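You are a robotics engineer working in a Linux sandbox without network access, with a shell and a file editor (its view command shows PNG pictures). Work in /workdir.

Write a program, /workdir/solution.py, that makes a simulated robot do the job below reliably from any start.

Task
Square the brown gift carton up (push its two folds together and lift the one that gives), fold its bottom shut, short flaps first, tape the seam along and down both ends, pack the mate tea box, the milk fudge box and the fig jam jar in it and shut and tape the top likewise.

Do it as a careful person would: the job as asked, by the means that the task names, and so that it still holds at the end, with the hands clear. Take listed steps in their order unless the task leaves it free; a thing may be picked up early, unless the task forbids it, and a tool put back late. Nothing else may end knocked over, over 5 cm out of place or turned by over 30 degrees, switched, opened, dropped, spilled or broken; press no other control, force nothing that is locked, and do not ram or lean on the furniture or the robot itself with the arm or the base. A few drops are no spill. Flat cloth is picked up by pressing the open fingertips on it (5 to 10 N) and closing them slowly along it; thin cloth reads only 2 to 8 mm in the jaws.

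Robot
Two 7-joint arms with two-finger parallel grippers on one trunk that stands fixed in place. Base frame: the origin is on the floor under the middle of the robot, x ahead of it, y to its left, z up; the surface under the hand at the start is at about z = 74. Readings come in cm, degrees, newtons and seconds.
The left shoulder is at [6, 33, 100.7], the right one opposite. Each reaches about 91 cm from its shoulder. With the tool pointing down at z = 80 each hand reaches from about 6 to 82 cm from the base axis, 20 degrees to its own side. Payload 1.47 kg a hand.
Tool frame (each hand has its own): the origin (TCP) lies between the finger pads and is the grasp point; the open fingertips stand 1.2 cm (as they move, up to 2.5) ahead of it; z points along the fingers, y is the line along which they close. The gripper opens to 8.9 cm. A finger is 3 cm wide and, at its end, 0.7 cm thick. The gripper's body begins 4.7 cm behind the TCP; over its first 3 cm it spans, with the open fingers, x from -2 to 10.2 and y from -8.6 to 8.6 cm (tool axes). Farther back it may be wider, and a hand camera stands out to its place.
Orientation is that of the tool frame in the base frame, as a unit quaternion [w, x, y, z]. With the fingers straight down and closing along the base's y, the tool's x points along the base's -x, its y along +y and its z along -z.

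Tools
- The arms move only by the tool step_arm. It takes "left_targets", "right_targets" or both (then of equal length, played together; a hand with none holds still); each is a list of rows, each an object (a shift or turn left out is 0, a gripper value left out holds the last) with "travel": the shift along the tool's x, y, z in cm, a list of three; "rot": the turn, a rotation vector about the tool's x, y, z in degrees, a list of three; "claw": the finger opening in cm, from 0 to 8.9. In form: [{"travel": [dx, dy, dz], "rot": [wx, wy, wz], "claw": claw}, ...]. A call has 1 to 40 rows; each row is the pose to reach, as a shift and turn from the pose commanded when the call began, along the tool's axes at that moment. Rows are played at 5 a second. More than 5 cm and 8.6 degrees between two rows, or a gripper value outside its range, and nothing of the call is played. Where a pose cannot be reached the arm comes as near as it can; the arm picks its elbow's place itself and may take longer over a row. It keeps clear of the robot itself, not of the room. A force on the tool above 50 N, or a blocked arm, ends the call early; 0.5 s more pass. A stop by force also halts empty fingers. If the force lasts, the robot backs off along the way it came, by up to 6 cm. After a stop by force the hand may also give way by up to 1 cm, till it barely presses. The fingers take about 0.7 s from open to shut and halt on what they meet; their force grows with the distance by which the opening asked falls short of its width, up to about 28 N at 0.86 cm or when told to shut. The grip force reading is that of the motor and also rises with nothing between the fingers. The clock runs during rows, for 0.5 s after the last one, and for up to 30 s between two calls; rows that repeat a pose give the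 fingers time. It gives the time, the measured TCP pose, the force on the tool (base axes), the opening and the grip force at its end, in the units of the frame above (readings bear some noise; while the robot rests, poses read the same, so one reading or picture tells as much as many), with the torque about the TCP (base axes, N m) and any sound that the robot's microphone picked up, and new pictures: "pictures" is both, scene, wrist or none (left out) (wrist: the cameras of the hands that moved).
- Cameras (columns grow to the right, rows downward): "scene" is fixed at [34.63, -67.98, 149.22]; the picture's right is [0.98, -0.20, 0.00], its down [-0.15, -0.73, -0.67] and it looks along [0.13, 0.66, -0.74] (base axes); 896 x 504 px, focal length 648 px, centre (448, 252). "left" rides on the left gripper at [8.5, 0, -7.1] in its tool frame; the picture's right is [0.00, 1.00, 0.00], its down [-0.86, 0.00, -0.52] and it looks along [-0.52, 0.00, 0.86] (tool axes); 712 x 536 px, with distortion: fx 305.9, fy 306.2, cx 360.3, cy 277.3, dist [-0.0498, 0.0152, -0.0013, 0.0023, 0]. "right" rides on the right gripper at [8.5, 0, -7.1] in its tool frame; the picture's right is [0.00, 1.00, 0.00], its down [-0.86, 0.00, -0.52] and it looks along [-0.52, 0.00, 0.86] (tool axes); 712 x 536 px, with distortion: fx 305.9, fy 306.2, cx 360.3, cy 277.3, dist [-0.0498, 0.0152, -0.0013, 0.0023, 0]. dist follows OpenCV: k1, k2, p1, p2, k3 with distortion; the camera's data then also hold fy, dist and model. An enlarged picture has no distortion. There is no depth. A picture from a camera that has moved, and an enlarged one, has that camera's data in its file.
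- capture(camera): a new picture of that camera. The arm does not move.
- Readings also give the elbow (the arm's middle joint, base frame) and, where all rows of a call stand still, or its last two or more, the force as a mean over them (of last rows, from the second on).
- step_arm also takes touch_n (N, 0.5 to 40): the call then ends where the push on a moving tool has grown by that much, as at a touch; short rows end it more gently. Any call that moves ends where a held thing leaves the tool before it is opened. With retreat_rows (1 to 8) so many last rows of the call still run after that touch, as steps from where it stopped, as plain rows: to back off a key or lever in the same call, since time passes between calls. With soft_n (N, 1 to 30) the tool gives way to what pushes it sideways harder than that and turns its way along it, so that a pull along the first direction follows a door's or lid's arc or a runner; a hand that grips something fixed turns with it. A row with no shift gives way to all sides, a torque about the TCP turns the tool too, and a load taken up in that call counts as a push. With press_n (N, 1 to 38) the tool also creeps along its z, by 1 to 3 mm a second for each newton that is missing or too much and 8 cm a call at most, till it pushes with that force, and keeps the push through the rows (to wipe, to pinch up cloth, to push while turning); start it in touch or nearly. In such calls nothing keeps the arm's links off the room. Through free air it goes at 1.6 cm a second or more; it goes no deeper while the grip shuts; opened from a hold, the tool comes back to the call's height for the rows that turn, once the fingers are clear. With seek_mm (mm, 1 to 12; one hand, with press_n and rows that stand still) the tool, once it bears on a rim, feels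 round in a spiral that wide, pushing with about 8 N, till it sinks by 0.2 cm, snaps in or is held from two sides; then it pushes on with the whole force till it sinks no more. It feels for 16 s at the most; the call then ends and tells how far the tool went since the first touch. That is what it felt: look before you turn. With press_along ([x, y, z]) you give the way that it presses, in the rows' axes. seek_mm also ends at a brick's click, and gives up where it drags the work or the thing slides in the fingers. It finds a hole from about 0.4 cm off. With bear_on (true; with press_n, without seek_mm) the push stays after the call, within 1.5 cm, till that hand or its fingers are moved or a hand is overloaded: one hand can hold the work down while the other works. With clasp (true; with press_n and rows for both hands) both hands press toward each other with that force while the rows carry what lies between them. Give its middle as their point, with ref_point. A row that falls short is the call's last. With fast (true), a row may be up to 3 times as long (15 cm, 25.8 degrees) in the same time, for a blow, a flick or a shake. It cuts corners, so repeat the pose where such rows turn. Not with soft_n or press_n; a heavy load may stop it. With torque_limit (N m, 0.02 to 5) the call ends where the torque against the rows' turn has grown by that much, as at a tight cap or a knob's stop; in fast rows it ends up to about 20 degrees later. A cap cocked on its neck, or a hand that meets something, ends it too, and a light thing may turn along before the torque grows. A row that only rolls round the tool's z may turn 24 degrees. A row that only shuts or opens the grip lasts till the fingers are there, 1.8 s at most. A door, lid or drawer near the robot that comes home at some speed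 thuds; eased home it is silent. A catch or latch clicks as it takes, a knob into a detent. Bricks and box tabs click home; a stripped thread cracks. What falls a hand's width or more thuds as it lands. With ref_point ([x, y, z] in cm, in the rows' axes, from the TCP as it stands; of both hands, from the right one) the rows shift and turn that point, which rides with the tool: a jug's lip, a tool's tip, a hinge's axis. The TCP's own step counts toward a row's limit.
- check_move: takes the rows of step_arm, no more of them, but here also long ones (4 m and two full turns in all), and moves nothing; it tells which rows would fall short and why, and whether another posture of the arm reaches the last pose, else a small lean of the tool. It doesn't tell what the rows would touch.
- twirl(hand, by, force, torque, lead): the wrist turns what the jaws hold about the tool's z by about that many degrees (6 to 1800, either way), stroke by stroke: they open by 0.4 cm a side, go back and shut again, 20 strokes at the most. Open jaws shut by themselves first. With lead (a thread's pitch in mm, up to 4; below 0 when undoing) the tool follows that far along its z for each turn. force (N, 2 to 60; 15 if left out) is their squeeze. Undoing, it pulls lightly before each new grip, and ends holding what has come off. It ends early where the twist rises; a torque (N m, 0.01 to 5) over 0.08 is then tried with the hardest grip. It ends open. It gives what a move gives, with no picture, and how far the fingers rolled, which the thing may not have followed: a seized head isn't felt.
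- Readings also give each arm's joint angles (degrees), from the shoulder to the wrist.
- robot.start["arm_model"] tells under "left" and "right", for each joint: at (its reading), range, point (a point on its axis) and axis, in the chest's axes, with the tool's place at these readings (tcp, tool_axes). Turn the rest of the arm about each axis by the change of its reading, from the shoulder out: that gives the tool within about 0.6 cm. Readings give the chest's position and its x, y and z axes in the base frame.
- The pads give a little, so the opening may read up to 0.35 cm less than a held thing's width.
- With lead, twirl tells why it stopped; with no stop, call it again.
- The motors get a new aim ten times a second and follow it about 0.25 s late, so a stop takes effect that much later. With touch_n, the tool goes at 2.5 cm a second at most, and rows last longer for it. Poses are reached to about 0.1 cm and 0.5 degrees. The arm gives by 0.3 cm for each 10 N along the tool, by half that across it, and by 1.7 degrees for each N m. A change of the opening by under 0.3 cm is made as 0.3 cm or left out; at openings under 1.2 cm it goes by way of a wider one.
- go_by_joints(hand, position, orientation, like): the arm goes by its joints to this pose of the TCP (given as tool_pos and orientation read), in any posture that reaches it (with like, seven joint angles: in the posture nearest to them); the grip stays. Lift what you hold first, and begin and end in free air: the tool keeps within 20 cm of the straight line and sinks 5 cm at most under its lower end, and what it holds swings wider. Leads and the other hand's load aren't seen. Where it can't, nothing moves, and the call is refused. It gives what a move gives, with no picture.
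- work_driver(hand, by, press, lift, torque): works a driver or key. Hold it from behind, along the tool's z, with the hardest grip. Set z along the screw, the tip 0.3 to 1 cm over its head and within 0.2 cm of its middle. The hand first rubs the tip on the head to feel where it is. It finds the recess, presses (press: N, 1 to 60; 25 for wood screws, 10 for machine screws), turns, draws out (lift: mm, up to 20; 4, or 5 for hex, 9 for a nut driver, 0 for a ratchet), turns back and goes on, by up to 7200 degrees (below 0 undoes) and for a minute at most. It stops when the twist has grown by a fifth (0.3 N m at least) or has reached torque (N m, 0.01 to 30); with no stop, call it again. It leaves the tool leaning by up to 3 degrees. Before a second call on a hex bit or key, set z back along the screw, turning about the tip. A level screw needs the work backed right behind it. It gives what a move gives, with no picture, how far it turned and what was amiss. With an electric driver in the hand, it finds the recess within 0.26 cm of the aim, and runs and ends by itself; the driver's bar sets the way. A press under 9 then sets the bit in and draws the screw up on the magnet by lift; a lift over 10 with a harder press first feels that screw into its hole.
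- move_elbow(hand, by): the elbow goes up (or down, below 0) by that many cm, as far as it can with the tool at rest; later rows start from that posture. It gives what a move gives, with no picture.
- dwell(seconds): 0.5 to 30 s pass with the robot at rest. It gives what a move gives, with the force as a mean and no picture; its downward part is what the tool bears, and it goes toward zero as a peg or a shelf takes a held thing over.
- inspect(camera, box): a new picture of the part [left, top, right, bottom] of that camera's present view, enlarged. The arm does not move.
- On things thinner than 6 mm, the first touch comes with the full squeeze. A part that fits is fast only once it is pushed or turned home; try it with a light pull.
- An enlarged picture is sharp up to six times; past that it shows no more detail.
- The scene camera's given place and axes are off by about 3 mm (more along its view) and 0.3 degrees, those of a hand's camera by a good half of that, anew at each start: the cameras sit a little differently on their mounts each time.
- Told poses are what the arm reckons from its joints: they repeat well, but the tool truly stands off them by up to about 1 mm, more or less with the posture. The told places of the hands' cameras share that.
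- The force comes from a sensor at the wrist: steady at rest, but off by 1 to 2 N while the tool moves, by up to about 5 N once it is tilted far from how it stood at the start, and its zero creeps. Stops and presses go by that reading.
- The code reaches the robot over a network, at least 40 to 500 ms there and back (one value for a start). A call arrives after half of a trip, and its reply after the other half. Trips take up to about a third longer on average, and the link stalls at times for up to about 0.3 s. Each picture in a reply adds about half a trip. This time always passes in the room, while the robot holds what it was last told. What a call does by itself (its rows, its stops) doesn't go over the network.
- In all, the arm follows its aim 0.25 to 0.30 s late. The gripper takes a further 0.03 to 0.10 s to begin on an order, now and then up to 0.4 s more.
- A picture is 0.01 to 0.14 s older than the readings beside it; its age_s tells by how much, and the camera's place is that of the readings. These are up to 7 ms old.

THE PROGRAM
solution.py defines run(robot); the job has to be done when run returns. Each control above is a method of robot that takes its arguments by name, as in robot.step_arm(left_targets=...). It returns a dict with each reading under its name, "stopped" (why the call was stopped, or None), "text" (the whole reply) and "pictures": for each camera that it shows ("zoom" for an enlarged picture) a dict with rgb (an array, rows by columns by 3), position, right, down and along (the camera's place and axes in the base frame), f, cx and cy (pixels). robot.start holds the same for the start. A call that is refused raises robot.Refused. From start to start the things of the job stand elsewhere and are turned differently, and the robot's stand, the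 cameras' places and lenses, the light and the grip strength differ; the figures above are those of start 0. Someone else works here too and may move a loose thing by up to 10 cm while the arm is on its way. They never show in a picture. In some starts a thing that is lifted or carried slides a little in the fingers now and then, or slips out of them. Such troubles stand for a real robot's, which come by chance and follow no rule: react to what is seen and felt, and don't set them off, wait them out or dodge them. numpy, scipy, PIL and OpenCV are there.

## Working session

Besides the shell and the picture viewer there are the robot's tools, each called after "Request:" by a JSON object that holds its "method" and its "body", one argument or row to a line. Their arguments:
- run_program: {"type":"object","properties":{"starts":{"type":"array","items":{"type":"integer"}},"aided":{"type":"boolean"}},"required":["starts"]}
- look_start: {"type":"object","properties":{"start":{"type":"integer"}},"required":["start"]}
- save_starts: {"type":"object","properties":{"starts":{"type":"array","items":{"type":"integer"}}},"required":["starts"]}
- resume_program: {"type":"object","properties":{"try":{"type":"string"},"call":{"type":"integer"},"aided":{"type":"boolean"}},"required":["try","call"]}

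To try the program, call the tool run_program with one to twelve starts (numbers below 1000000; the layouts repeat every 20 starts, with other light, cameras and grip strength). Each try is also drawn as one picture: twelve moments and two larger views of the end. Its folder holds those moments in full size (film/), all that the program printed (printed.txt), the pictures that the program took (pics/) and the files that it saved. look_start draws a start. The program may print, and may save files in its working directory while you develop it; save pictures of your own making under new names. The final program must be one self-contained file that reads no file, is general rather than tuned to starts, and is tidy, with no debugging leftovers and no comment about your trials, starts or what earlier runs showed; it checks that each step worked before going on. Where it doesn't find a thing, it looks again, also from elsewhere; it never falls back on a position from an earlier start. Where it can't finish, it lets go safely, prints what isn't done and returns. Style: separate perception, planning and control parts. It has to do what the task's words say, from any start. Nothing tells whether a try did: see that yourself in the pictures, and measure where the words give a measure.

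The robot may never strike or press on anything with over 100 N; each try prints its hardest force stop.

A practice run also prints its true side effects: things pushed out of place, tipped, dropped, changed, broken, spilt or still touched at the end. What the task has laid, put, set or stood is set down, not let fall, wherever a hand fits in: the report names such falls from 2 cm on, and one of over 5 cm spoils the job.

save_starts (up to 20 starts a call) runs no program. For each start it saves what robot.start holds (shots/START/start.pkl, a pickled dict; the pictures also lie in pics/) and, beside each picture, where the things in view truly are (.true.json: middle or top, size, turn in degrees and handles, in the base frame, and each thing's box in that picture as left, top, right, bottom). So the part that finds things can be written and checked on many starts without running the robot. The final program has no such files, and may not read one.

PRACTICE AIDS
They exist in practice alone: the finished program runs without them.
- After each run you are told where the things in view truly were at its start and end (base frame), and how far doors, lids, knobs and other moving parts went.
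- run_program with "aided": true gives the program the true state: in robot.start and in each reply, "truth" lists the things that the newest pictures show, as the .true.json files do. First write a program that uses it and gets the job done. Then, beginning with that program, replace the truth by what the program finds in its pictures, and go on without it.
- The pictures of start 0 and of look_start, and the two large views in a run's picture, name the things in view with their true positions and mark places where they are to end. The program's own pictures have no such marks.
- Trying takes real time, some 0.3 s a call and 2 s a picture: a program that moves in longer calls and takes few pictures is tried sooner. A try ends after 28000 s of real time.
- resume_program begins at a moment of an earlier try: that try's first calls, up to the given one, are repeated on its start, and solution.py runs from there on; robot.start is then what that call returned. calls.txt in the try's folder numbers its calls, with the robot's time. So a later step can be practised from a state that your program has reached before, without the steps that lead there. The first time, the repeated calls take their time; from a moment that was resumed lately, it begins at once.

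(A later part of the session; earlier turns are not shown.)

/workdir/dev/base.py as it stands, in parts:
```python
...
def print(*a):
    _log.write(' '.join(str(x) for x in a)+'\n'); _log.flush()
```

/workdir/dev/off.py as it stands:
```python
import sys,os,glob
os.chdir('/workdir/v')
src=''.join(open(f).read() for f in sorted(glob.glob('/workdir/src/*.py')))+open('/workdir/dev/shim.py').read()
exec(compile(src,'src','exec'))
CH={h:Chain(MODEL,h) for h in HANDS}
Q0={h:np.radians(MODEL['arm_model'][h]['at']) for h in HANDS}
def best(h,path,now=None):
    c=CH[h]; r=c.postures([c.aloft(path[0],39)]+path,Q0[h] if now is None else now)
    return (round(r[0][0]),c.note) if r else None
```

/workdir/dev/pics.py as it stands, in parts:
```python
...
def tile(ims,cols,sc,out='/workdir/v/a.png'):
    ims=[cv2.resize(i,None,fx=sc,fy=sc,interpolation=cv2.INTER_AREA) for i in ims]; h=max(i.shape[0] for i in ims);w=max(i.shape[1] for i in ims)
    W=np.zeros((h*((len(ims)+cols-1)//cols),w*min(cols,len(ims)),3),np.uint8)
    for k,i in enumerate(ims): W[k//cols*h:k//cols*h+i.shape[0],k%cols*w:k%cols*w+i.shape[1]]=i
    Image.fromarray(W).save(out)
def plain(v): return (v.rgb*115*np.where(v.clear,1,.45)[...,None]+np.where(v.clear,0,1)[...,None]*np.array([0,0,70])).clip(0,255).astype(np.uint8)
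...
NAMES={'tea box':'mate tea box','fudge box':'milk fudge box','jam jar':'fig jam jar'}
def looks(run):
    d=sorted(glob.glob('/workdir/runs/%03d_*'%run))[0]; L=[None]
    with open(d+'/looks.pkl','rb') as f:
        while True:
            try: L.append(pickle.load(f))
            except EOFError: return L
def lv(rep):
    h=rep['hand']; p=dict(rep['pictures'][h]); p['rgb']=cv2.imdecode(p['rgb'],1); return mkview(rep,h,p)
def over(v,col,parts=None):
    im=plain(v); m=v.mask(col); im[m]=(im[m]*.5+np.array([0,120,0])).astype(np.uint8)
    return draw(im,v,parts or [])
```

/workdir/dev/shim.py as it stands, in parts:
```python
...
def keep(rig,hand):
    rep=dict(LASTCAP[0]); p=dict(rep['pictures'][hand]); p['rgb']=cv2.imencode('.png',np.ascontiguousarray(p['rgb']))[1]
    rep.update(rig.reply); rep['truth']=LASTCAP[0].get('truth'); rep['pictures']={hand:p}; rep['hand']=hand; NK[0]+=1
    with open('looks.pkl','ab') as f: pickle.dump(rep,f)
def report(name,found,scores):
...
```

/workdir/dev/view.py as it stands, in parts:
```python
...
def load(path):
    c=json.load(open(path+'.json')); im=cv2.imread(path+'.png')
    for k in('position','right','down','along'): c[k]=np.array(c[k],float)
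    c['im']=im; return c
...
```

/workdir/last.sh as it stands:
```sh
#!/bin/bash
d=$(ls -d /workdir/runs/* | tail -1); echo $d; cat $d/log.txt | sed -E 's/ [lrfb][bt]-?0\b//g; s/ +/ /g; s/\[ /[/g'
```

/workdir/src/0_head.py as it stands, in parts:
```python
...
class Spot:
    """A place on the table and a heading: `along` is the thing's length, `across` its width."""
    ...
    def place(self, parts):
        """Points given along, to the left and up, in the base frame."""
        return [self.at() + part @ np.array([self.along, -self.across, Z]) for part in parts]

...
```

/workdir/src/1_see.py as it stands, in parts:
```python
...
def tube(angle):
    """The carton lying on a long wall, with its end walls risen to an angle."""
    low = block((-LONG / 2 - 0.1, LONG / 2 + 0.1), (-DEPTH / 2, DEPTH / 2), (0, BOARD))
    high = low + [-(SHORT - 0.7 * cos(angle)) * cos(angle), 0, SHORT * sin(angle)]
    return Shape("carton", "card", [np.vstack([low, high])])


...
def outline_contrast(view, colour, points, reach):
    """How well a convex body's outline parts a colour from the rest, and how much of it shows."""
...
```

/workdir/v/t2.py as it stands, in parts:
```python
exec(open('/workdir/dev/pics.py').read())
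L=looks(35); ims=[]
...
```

```bash
cd /workdir && f(){ cat runs/039_start$1/log.txt | sed -E 's/ [lrfb][bt]-?0\b//g; s/ +/ /g; s/\[ /[/g; s/array//g'; }; f 10 | cut -c1-200 | head -118
```

```text
== square the carton up t0 call 0
 #2 carton (33.35 -11.88 87.5) 3.0 [0.76] err -0.05 -0.38 -0.5 
 site (40.50 -17.00 90.0) (19.0, 58.0, -47.0, 9.0)
 #4 close carton (33.44 -11.93 88.9) [0.59] err 0.04 -0.43 0.9 RW2 BW178 LW2
 squeezed -0.74 17.2
 #6 carton (32.89 -23.67 87.5) 85.0 [0.69 0.29] err 
== stand it bottom up t91 call 48
 #8 carton (32.89 -23.67 87.4) 85.0 [0.69 0.42] err 
 squeezed -0.27 10.5
 set down [([0.1 , 0.45, 0.02]), ([0.07, -0.39, 0.27])] [-0.1 1.3 0.7] [-0.1 -1.1 -0.8]
 #10 carton (40.60 -15.65 90.2) 84.0 [0.69 0.51] err 0.00 -0.15 0.2 RW84 BW96 LW84
 squeezed -0.20 7.7
 set down [([0.19, 0.37, 0.16]), ([0.09, -0.49, 0.1 ])] [-0.2 1.7 -0.1] [-0.3 -1.3 -0.3]
 #12 carton (40.44 -17.31 89.4) [3. -1.] [0.42 0.71] err -0.16 -0.31 -0.6 
== shut the bottom and tape one half t196 call 115
 #14 carton (40.44 -17.31 89.4) [3. -2.] [0.72] err -0.16 -0.31 -0.6 
 #15 carton (40.73 -17.48 89.3) [0.68] err -0.17 -0.28 -0.7 bt3
 tape [0. 0. -0.1 0. 0. 0.1 -0. 0. 0. -0. 0. -0.1 0. 0. 0. ]
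 #16 tape gun (46.34 -52.19 10.4) [0.85] err 
 #17 close tape gun (46.29 -52.02 10.6) [0.85] err 0.12 -0.01 0.6
 seat [-0. 0.1 0.7] 0.87
 found [-0.17 -9.82 1.54] [-0.1 0.1 0.2]
 found [-0.01 -13.5 -5.2 ] [0. -0.9 -0.1]
 pushes [7.0, 7.0, 5.7, 5.7, 8.2, 8.1, 8.7, 9.0, 10.8, 9.4, 7.6, 9.6, 9.2] 2.2 [-0.8 2. 10.2]
 seat [0.1 0.1 1.5] 0.85
 seat [0.1 0.1 1.4] 0.85
 seat [0.1 0.1 1.6] 0.85
 laid back [0.03 -0.26 0.04] 2.2
 #23 carton (40.76 -17.46 89.5) [0.68] err -0.14 -0.26 -0.5 bt3
 tape [1.9 1.9 1.9 1.2 1.2 1.1 1. 0.9 1. 1. 1.1 -0. 0. 0. 0. ]
== turn the carton round for the bottom's other half t405 call 215
 #25 carton (40.61 -17.72 89.9) [0.63] err -0.09 -0.52 -0.1 
 squeezed -0.21 9.4
 set down [([-0.3 , 0. , -0.12]), ([0.35, -0.29, 0.07])] [-1.4 0.7 -0.4] [1.2 -0.6 -1.1]
 squeezed -0.48 10.7
 set down [([-0.37, 0.18, -0.06]), ([0.48, -0.59, 0.3 ])] [-1.4 0.9 -0.4] [1.5 -0.6 -0.3]
 squeezed -0.38 11.1
 set down [([0.04, 0.36, 0.02]), ([0.16, -0.68, 0.18])] [-0.4 1.8 0.1] [-0.2 -1.6 -0.2]
 #27 carton (40.76 -17.42 90.4) [0.63] err -0.04 -0.07 -0.6 
== tape the bottom's other half t506 call 279
 #29 carton (40.74 -17.43 90.5) [0.63] err -0.06 -0.08 -0.5 
 #30 carton (40.88 -17.19 90.1) [0.7] err -0.02 0.16 -0.9 ft2
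 tape [-0. -0. -0. -0. -0. -0. -0. 0.9 0.9 1.1 1.3 1.3 0. 0. 0. ]
 #31 tape gun (46.68 -52.56 10.3) [0.85] err 
 #32 close tape gun (46.63 -52.41 10.6) [0.85] err 0.06 -0.00 0.6
 seat [-0. 0.3 0.9] 0.86
 found [-0.02 -9.6 1.36] [0.2 0.1 1.2]
 found [0.09 -13.54 -5.36] [-0.1 -0.8 -0.1]
 pushes [6.9, 6.6, 6.0, 6.1, 9.1, 8.5, 8.0, 8.2, 10.7, 9.1, 9.4, 9.6, 7.8] 2.2 [-0.5 1.5 11.1]
 seat [-0. 0.1 1.4] 0.85
 seat [0.1 0.1 1.5] 0.85
 seat [0.1 0.1 1.4] 0.85
 laid back [-0.1 -0.2 -0.02] 2.2
 #38 carton (40.91 -17.21 90.2) [0.7] err 0.01 0.24 -0.8 ft2
 tape [2. 2. 1.9 1.3 1.2 1.1 1. 0.9 0.9 1.1 1.4 1.3 0. 0. 0. ]
== lay it on its side t624 call 343
 #40 carton (40.78 -17.46 90.6) [0.62 0.44] err -0.03 -0.11 -0.4 
 squeezed -0.23 7.9
 set down [([0.13, 0.42, 0.01]), ([0.22, -0.57, 0.07])] [-0.3 1. -0.2] [0. -0.7 -0.2]
 #42 carton (40.78 -17.54 90.6) [0.51 0.63] err -0.02 -0.24 0.6 
== set it upright t686 call 383
 #44 carton (40.78 -17.53 90.6) [0.63 0.51] err -0.02 -0.23 0.6 
 squeezed -0.35 8.9
 set down [([0.31, 0.52, 0.05]), ([0.17, -0.69, 0.05])] [-0.2 1.1 -0.4] [-0.4 -0.9 -1. ]
 #46 carton (40.50 -17.34 89.3) [0.41 0.64] err -0.10 -0.09 0.3 
== pack the tea box t744 call 419
 #48 carton (40.55 -17.31 89.4) [0. 1.] [0.65] err -0.05 -0.06 0.4 
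 #49 tea box (36.96 12.91 146.4) [0.61] err -0.04 -0.29 0.4
 #50 close tea box (36.97 13.46 145.2) [0.71] err -0.03 0.26 -0.8
TROUBLE the fingers came down on the tea box t765 call 437 L F[-0.1 0.4 0.2] g7.56 R F[-0.2 0.2 -0.6] g8.87 RW89 BW91 LW89 lb90 rb90 fb90 bb90 ft1 bt1 | [31.9, -17.1, 79.2] y89.0 t90
== pack the tea box t777 call 439
 #52 carton (40.51 -17.35 89.1) [5. 1.] [0.66] err -0.09 -0.10 0.1 
 #53 tea box (39.55 8.38 145.2) [0.6] err -0.05 -0.22 -1.8
 #54 close tea box (39.57 8.77 146.0) [0.72] err -0.03 0.17 -1.0
 put 0.79
== pack the fudge box t844 call 476
 #58 carton (40.53 -17.35 89.1) [5. 1.] [0.66] err -0.07 -0.09 0.1 
 #59 fudge box (50.62 14.54 85.2) [0.85] err 0.02 -0.16 0.2
 #60 close fudge box (50.23 14.62 84.7) [0.88] err -0.37 -0.08 -0.3
 put 0.78
== pack the jam jar t916 call 514
 #64 carton (40.51 -17.35 89.0) [5. 1.] [0.66] err -0.09 -0.10 0.0 
 #65 jam jar (25.09 9.03 2.1) [0.77] err -0.01 -0.17 -80.9
 #66 close jam jar (25.14 9.46 16.3) [0.78] err 0.04 0.26 -66.7
 put 0.73
== shut the top and tape one half t991 call 554
 #70 carton (40.54 -17.33 89.1) [3. 1.] [0.67] err -0.06 -0.08 0.1 
 #71 carton (40.58 -17.15 89.3) [0.74] err -0.12 0.20 0.3 
 tape [0.9 0.1 -0. 0. 0. -0. -0. -0.1 -0. -0.1 -0. 0. 0. 0. 0. ]
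 #72 tape gun (46.62 -52.79 10.5) [0.86] err 
 #73 close tape gun (46.57 -52.67 10.8) [0.85] err 0.10 -0.06 0.8
 seat [0. 0.1 0.4] 0.87
 found [0.06 -9.67 1.01] [0.1 0.2 1.2]
 found [-0.29 -13.49 -5.27] [0.2 -0.9 0. ]
 pushes [6.6, 6.9, 5.9, 5.9, 9.7, 9.0, 8.8, 9.2, 10.1, 8.5, 10.1, 8.9, 8.2] 2.2 [-2.7 2.8 10.2]
 seat [0.2 0.1 1. ] 0.85
 seat [0.1 0. 0.9] 0.85
 seat [0.1 0.1 1.3] 0.84
 laid back [0.01 -0.16 0.13] 2.2
 #79 carton (40.61 -17.16 89.1) [0.74] err -0.09 0.19 0.1 
 tape [1.7 1.7 1.7 1.4 1.4 1.3 1.2 1.1 1.1 1.1 1.2 0.1 0. 0. 0. ]
== turn the carton round for the top's other half t1216 call 659
 #81 carton (40.59 -17.40 89.0) [0.73] err -0.11 -0.05 0.0 
 squeezed -0.35 10.5
 set down [([-0.46, 0.15, 0.37]), ([0.32, -0.47, 0.65])] [-2.1 0.1 -1. ] [0.8 0. -0.7]
 short left [48.55 -5.5 88.8 ] [40.43 0.25 88.64] [[-24.1, 86.3, 107.0, 116.0, 99.2, -71.5, -175.7], [-27.9, -9.9, 6.9, 143.7, 35.4, 63.2, -131.4]] []
TROUBLE a hand fell short of its pose t1261 call 690 L F[-0.7 -0.4 -0.8] g6.97 R F[0. 0.4 -0.6] g7.01 RW89 BW91 LW89 lt90 rt90 ft90 bt90 | [35.5, -24.1, 79.2] y144.0 t90
== turn the carton round for the top's other half t1277 call 694
 short left [40.39 1.27 113. ] [40.1 1.26 107.32] [[-11.2, 78.6, 129.4, 96.0, 105.5, -94.8, -175.1]] []
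TROUBLE a hand fell short of its pose t1278 call 698 L F[-0.5 -0.1 -1.1] g7.01 R F[0.1 0.3 -0.9] g7.01 RW89 BW91 LW89 lt90 rt90 ft90 bt90 | [35.5, -24.1, 79.2] y144.0 t90
== turn the carton round for the top's other half t1278 call 698
 short left [40.1 1.26 113. ] [40.01 1.21 108.23] [[-10.5, 77.4, 129.8, 94.3, 106.0, -95.4, -175.3]] []
TROUBLE a hand fell short of its pose t1280 call 702 L F[-0.5 -0.1 -1.3] g7.01 R F[-0.1 0.4 -0.8] g7.01 RW89 BW91 LW89 lt90 rt90 ft90 bt90 | [35.5, -24.1, 79.2] y144.0 t90
== turn the carton round for the top's other half t1280 call 702
 short left [40.01 1.21 113. ] [39.9 1.23 109.4 ] [[-10.9, 75.2, 129.6, 92.6, 107.8, -94.7, -175.4]] []
TROUBLE a hand fell short of its pose t1282 call 706 L F[-0.3 -0.3 -1. ] g7.01 R F[-0.1 0.5 -0.7] g7.01 RW89 BW91 LW89 lt90 rt90 ft90 bt90 | [35.5, -24.1, 79.2] y144.0 t90
== turn the carton round for the top's other half t1282 call 706
 short left [39.9 1.23 113. ] [39.67 1.24 110.51] [[-10.3, 73.7, 130.0, 91.1, 108.3, -95.3, -175.0]] []
```

```bash
cd /workdir && f(){ cat runs/039_start$1/log.txt | sed -E 's/ [lrfb][bt]-?0\b//g; s/ +/ /g; s/\[ /[/g; s/array//g'; }; f 14 | grep -v -E "squeezed|set down|found|laid" | cut -c1-150 | head -100
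```

```text
== square the carton up t0 call 0
 #2 carton (47.79 -5.61 95.3) 4.0 [0.79] err -0.01 -0.41 -0.7 LW2
 site (46.00 -15.00 90.0) (29.5, 70.0, -42.5, 13.0)
 #4 close carton (48.08 -5.50 96.6) [0.57] err 0.28 -0.30 0.6 RW2 BW178 LW2
 #6 carton (49.11 -17.34 95.0) 86.0 [0.66 0.34] err 0.11 -0.34 -0.0 RW86 BW94 LW86
== stand it bottom up t97 call 49
 #8 carton (49.11 -17.34 94.9) 87.0 [0.66 0.42] err 0.11 -0.34 -0.1 RW86 BW94 LW86
 #10 carton (46.07 -13.97 89.9) 85.0 [0.69 0.49] err 0.07 -0.27 -0.1 RW85 BW95 LW85
 #12 carton (46.06 -15.30 89.8) [1. -2.] [0.44 0.71] err -0.04 -0.30 -0.2 
== shut the bottom and tape one half t206 call 117
 #14 carton (46.08 -15.28 89.8) [1. -2.] [0.71] err -0.02 -0.28 -0.2 
 #15 carton (46.34 -15.88 89.2) [0.76] err -0.06 -0.48 -0.8 RW88 BW92 LW88 bt2
 tape [0. 0. -0.1 -0. 0. 0. -0. 0. 0.1 -0. -0. -0. -0.1 0. 0. ]
 #16 tape gun (56.48 -47.23 10.5) [0.85] err 
 #17 close tape gun (56.27 -47.00 10.9) [0.83] err 0.10 0.01 0.9
 seat [0.1 0.1 4. ] 0.87
 pushes [6.7, 6.7, 5.6, 5.8, 8.6, 8.2, 8.1, 9.2, 9.3, 9.9, 9.3, 9.1, 8.2] 2.19 [-1.3 1. 10.8]
 seat [0.2 0. 3.7] 0.87
 seat [0.2 0.1 4. ] 0.88
 seat [0.2 0.1 4.2] 0.87
 #23 carton (46.34 -15.87 89.1) [0.77] err -0.16 -0.47 -0.9 RW88 BW92 LW88 bt2
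 tape [1.9 2. 2. 1.3 1.2 1.1 0.9 0.8 0.8 0.8 0.9 0.1 -0.1 0. 0. ]
== turn the carton round for the bottom's other half t422 call 217
 #25 carton (46.38 -15.97 89.7) [0.71] err -0.02 -0.57 -0.3 RW88 BW92 LW88
 #27 carton (46.41 -15.29 90.4) [0.72] err 0.21 0.06 -0.6 RW88 BW92 LW88
== tape the bottom's other half t526 call 284
 #29 carton (46.42 -15.28 90.4) [0.72] err 0.22 0.07 -0.6 RW88 BW92 LW88
 #30 carton (46.36 -15.26 89.9) [0.79] err -0.04 0.20 -1.1 RW88 BW92 LW88
 tape [-0. 0. -0. 0. 0. 0.1 0. 0.8 0.8 0.9 1.2 1.6 0. 0. 0. ]
 #31 tape gun (56.30 -47.35 11.2) [0.85] err 
 #32 close tape gun (56.14 -47.16 11.5) [0.84] err 0.10 -0.01 0.5
 seat [0.1 0.2 0.8] 0.87
 pushes [5.7, 6.4, 5.7, 5.7, 8.7, 8.1, 8.0, 9.7, 9.5, 9.0, 10.1, 10.1, 8.2] 2.19 [-0.5 0.7 10.5]
 seat [0.1 0.1 0.8] 0.86
 seat [0.2 -0. 1.1] 0.87
 seat [0.1 0. 1.2] 0.87
 #38 carton (46.40 -15.26 90.0) [0.78] err -0.00 0.19 -1.0 RW88 BW92 LW88
 tape [2. 2. 2.1 1.3 1.2 1. 0.9 0.7 0.8 0.9 1.2 1.6 0. 0. 0. ]
== lay it on its side t649 call 348
 #40 carton (46.45 -15.29 90.7) [0.71 0.52] err 0.25 0.06 -0.3 RW88 BW92 LW88
 #42 carton (46.11 -15.43 90.5) [0.5 0.69] err 0.01 -0.13 0.5 RW88 BW92 LW88
== set it upright t710 call 388
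 #44 carton (46.12 -15.46 90.6) [0.68 0.51] err 0.02 -0.16 0.6 RW88 BW92 LW88
 #46 carton (46.12 -15.32 89.4) [0.5 0.72] err 0.12 0.14 0.4 RW88 LW88
== pack the tea box t768 call 423
 #48 carton (46.07 -15.30 89.4) [2. -0.] [0.73] err 0.07 0.15 0.4 RW88 LW88
 #49 tea box (52.44 25.98 -5.7) [0.83] err 0.04 -0.32 0.3
 #50 close tea box (52.40 26.27 -5.6) [0.76] err 0.00 -0.03 0.4
 put 0.81
== pack the fudge box t831 call 455
 #54 carton (46.06 -15.37 89.4) [2. -0.] [0.74] err 0.07 0.08 0.4 RW88 LW88
 #55 fudge box (72.53 14.20 128.4) [0.79] err 0.53 -0.10 0.4
 #56 close fudge box (71.97 14.16 128.0) [0.87] err -0.03 -0.14 -0.0
 put 0.65
== pack the jam jar t912 call 494
 #60 carton (46.09 -15.36 89.4) [1. 0.] [0.74] err 0.09 0.09 0.4 RW88 LW88
 #61 jam jar (41.74 14.02 -4.1) [0.77] err -0.06 -0.18 -46.1
 #62 close jam jar (41.68 14.27 -4.8) [0.66] err -0.12 0.07 -46.8
 put 0.77
== shut the top and tape one half t988 call 534
 #66 carton (46.06 -15.40 89.2) [2. -0.] [0.75] err 0.06 0.06 0.2 RW88 LW88
 #67 carton (45.96 -15.36 89.1) [0.73] err -0.14 0.09 0.1 RW88 BW92 LW88
 tape [1.3 0.1 0. 0.1 0.1 0. 0. 0. -0. -0. -0.1 -0. 0. 0. 0. ]
 #68 tape gun (56.14 -47.56 11.8) [0.85] err 
 #69 close tape gun (55.93 -47.33 12.2) [0.84] err 0.09 0.02 1.2
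 seat [0.4 0.1 0.5] 0.87
 pushes [6.4, 6.3, 5.6, 6.2, 7.7, 8.6, 8.8, 9.0, 8.1, 9.8, 9.8, 10.1, 8.5] 2.19 [-3. 0.4 10.9]
 seat [0.5 0. 0.8] 0.87
TROUBLE a move was stopped: stopped in row 15 (right hand): the held thing left the tool; the commanded pose is now the measured one t1190 call 629 L 
== shut the top and tape one half t1190 call 629
 #73 carton (45.98 -15.29 89.0) [0.73] err -0.12 0.16 0.0 RW88 BW92 LW88
 tape [1.6 1.7 1.7 1.5 1.4 1.2 1.1 1. 0.9 0.9 1. 0. 0. 0. 0. ]
== turn the carton round for the top's other half t1204 call 637
 #75 carton (46.08 -15.42 89.4) [0.76] err -0.02 0.03 0.4 RW88 LW88
 #77 carton (46.25 -15.25 88.8) [0.77] err 0.05 -0.40 -0.2 RW88 LW88
== tape the top's other half t1315 call 704
 #79 carton (46.26 -15.28 88.8) [0.78] err 0.05 -0.43 -0.2 RW88 LW88
 #80 carton (46.15 -15.17 88.4) [0.73] err -0.05 -0.32 -0.6 RW88 BW92 LW88
 tape [0.8 0. -0. 0.1 0. -0. 0.1 0.9 0.9 1. 1.3 1.7 0. 0. 0. ]
 #81 tape gun (47.00 -62.59 60.3) [0.26] err 2.72 -9.15 -31.7
 #82 tape gun (46.74 -62.74 277.4) [0.24] err 2.46 -9.30 5.4
 #83 tape gun (44.37 -63.02 86.4) [0.22] err 0.09 -9.59 -5.6
== tape the top's other half t1351 call 732
 #84 carton (46.11 -15.25 88.5) [0.74] err -0.09 -0.40 -0.5 RW88 BW92 LW88
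 tape [1.1 -0. -0. 0.1 0.1 0. 0. 1. 0.9 1. 1.2 1.7 0. 0. 0. ]
 #85 tape gun (46.96 -62.55 52.4) [0.24] err 2.69 -9.12 -39.6
 #86 tape gun (46.74 -62.69 269.7) [0.25] err 2.46 -9.25 -2.3
 #87 tape gun (44.27 -62.88 87.1) [0.22] err -0.01 -9.45 -4.9
== tape the top's other half t1384 call 756
 #88 carton (46.17 -15.20 88.5) [0.72] err -0.03 -0.35 -0.5 RW88 BW92 LW88
 tape [1. 0. -0.1 0.1 0. 0. 0. 1. 1. 1. 1.2 1.7 0. 0. 0. ]
 #89 tape gun (46.96 -62.49 60.6) [0.26] err 2.68 -9.05 -31.4
 #90 tape gun (46.81 -62.63 270.6) [0.24] err 2.53 -9.19 -1.4
 #91 tape gun (44.35 -62.95 86.6) [0.22] err 0.07 -9.51 -5.4
== tape the top's other half t1416 call 780
 #92 carton (46.18 -15.26 88.5) [0.73] err -0.03 -0.32 -0.5 RW88 BW92 LW88
 tape [1.1 -0. -0. -0. 0.1 0. 0. 1. 0.9 1. 1.3 1.7 0. 0. 0. ]
 #93 tape gun (47.01 -62.59 64.1) [0.23] err 2.73 -9.15 -27.9
 #94 tape gun (46.72 -62.64 277.2) [0.24] err 2.44 -9.20 5.2
 #95 tape gun (44.30 -62.84 86.5) [0.22] err 0.02 -9.40 -5.5
```

View /workdir/runs/039_start14/film.png

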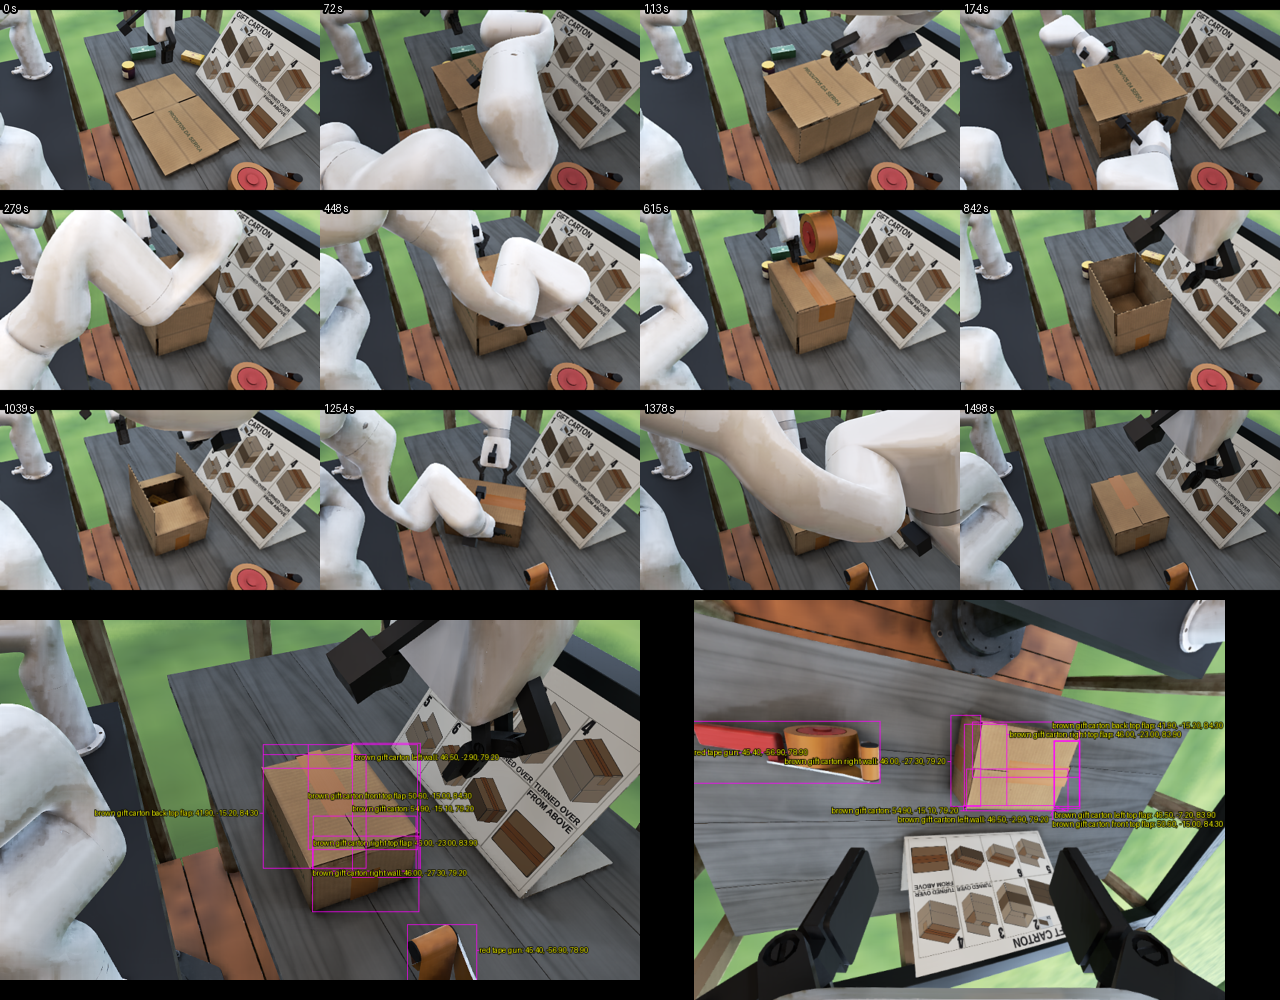

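```bash
cd /workdir
python3 - <<'E'
f='/workdir/dev/shim.py'; s=open(f).read()
s=s.replace("with open('looks.pkl','ab') as f","with open('looks%02d.pkl'%(NK[0]//30),'ab') as f"); open(f,'w').write(s)
f='/workdir/dev/pics.py'; s=open(f).read()
a=s.index('def looks(run)'); b=s.index('def lv(')
s=s[:a]+'''def looks(run,st='*'):
    d=sorted(glob.glob('/workdir/runs/%03d_start%s'%(run,st)))[0]; L=[None]
    for n in sorted(glob.glob(d+'/looks*.pkl')):
        with open(n,'rb') as f:
            while True:
                try: L.append(pickle.load(f))
                except EOFError: break
    return L
'''+s[b:]; open(f,'w').write(s)
E
cat > /tmp/a.py <<'E'
exec(open('/workdir/dev/pics.py').read())
L=looks(39,19); ims=[]
for ns,sp,an in (((5,6),Spot(43.59,-18.24,118.7),86),((13,14),Spot(46.55,-13.15,89.5),82)):
    for n in ns:
        v=lv(L[n]); P=sp.place(tube(an).parts); ims.append(over(v,'card',P)[:420,100:620]); print(n,outline_contrast(v,'card',P[0],2.5),outline_contrast(v,'card',P[0],6))
ims.append(plain(lv(L[13]))[:420,100:620]);ims.append(plain(lv(L[14]))[:420,100:620])
tile(ims,3,0.8)
E
python3 /tmp/a.py
```

```text
5 [0.52 0.95] [0.72 0.95]
6 [0.54 1.  ] [0.73 1.  ]
13 [0.38 0.94] [0.59 0.95]
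14 [0.62 0.96] [0.76 0.95]
```

View /workdir/v/a.png

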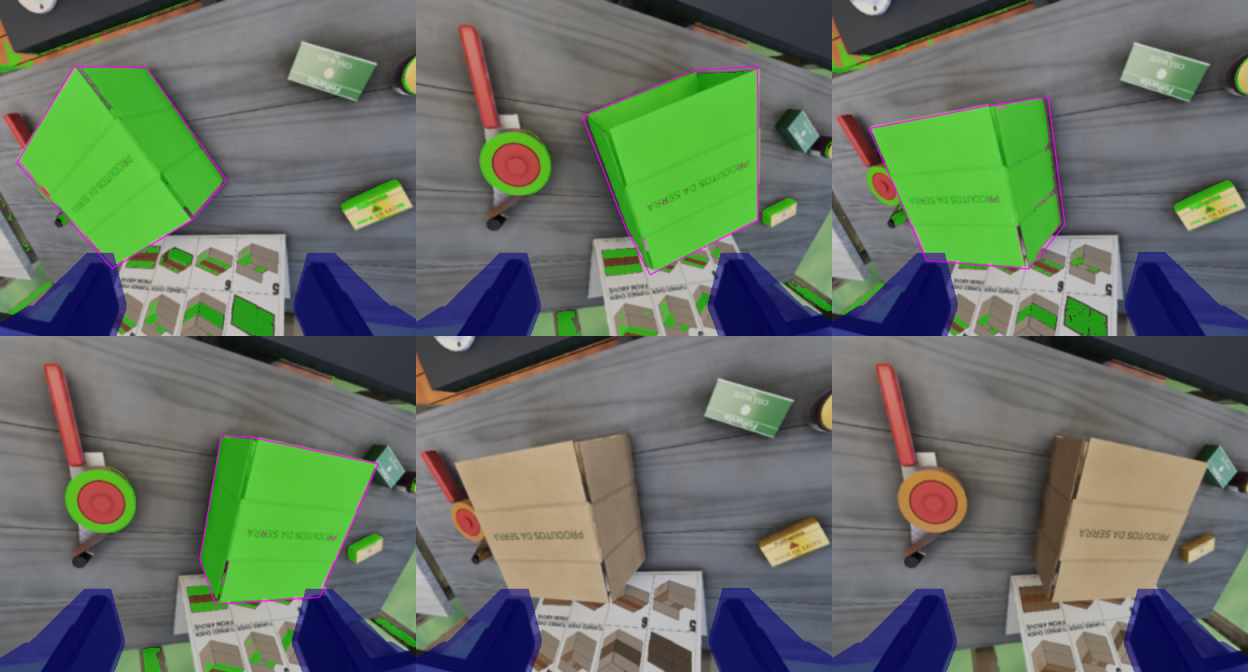

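```bash
cd /workdir && wc -l src/*.py && cat mk.sh && ls dev runs | head -120
```

```text
  111 src/0_head.py
  286 src/1_see.py
  388 src/2_plan.py
  174 src/3_control.py
  603 src/4_job.py
 1562 total
# usage: sh mk.sh "VERBOSE=1;FIRST=3;SITE=Spot(..)"   (dev build)
cd /workdir; (cat src/*.py dev/shim.py; echo "$1") > solution.py; python3 -m py_compile solution.py
dev:
base.py
caps.py
e1.py
e10.py
e2.py
e3.py
e4.py
e5.py
e6.py
e7.py
e8.py
e9.py
g1.py
g2.py
kin.py
m1.py
m2.py
m3.py
off.py
pics.py
shim.py
steps.py
t1.py
t2.py
t3.py
t4.py
t5.py
t6.py
t7.py
view.py

runs:
002_start0
003_start0
004_start0
005_start0
006_start0
007_start0
008_start0
009_start0
010_start0
011_start0
012_start0
013_start0
014_start0
015_start0
016_start0
017_start0
018_start0
019_start0
020_start0
021_start0
022_start0
023_start0
024_start0
025_start0
026_start0
027_start0
028_start0
029_start0
030_start0
031_start0
032_start0
033_start0
034_start3
035_start3
036_start3
037_start1
037_start2
037_start3
037_start4
038_start10
038_start14
038_start19
038_start2
038_start3
038_start7
039_start1
039_start10
039_start14
039_start19
```

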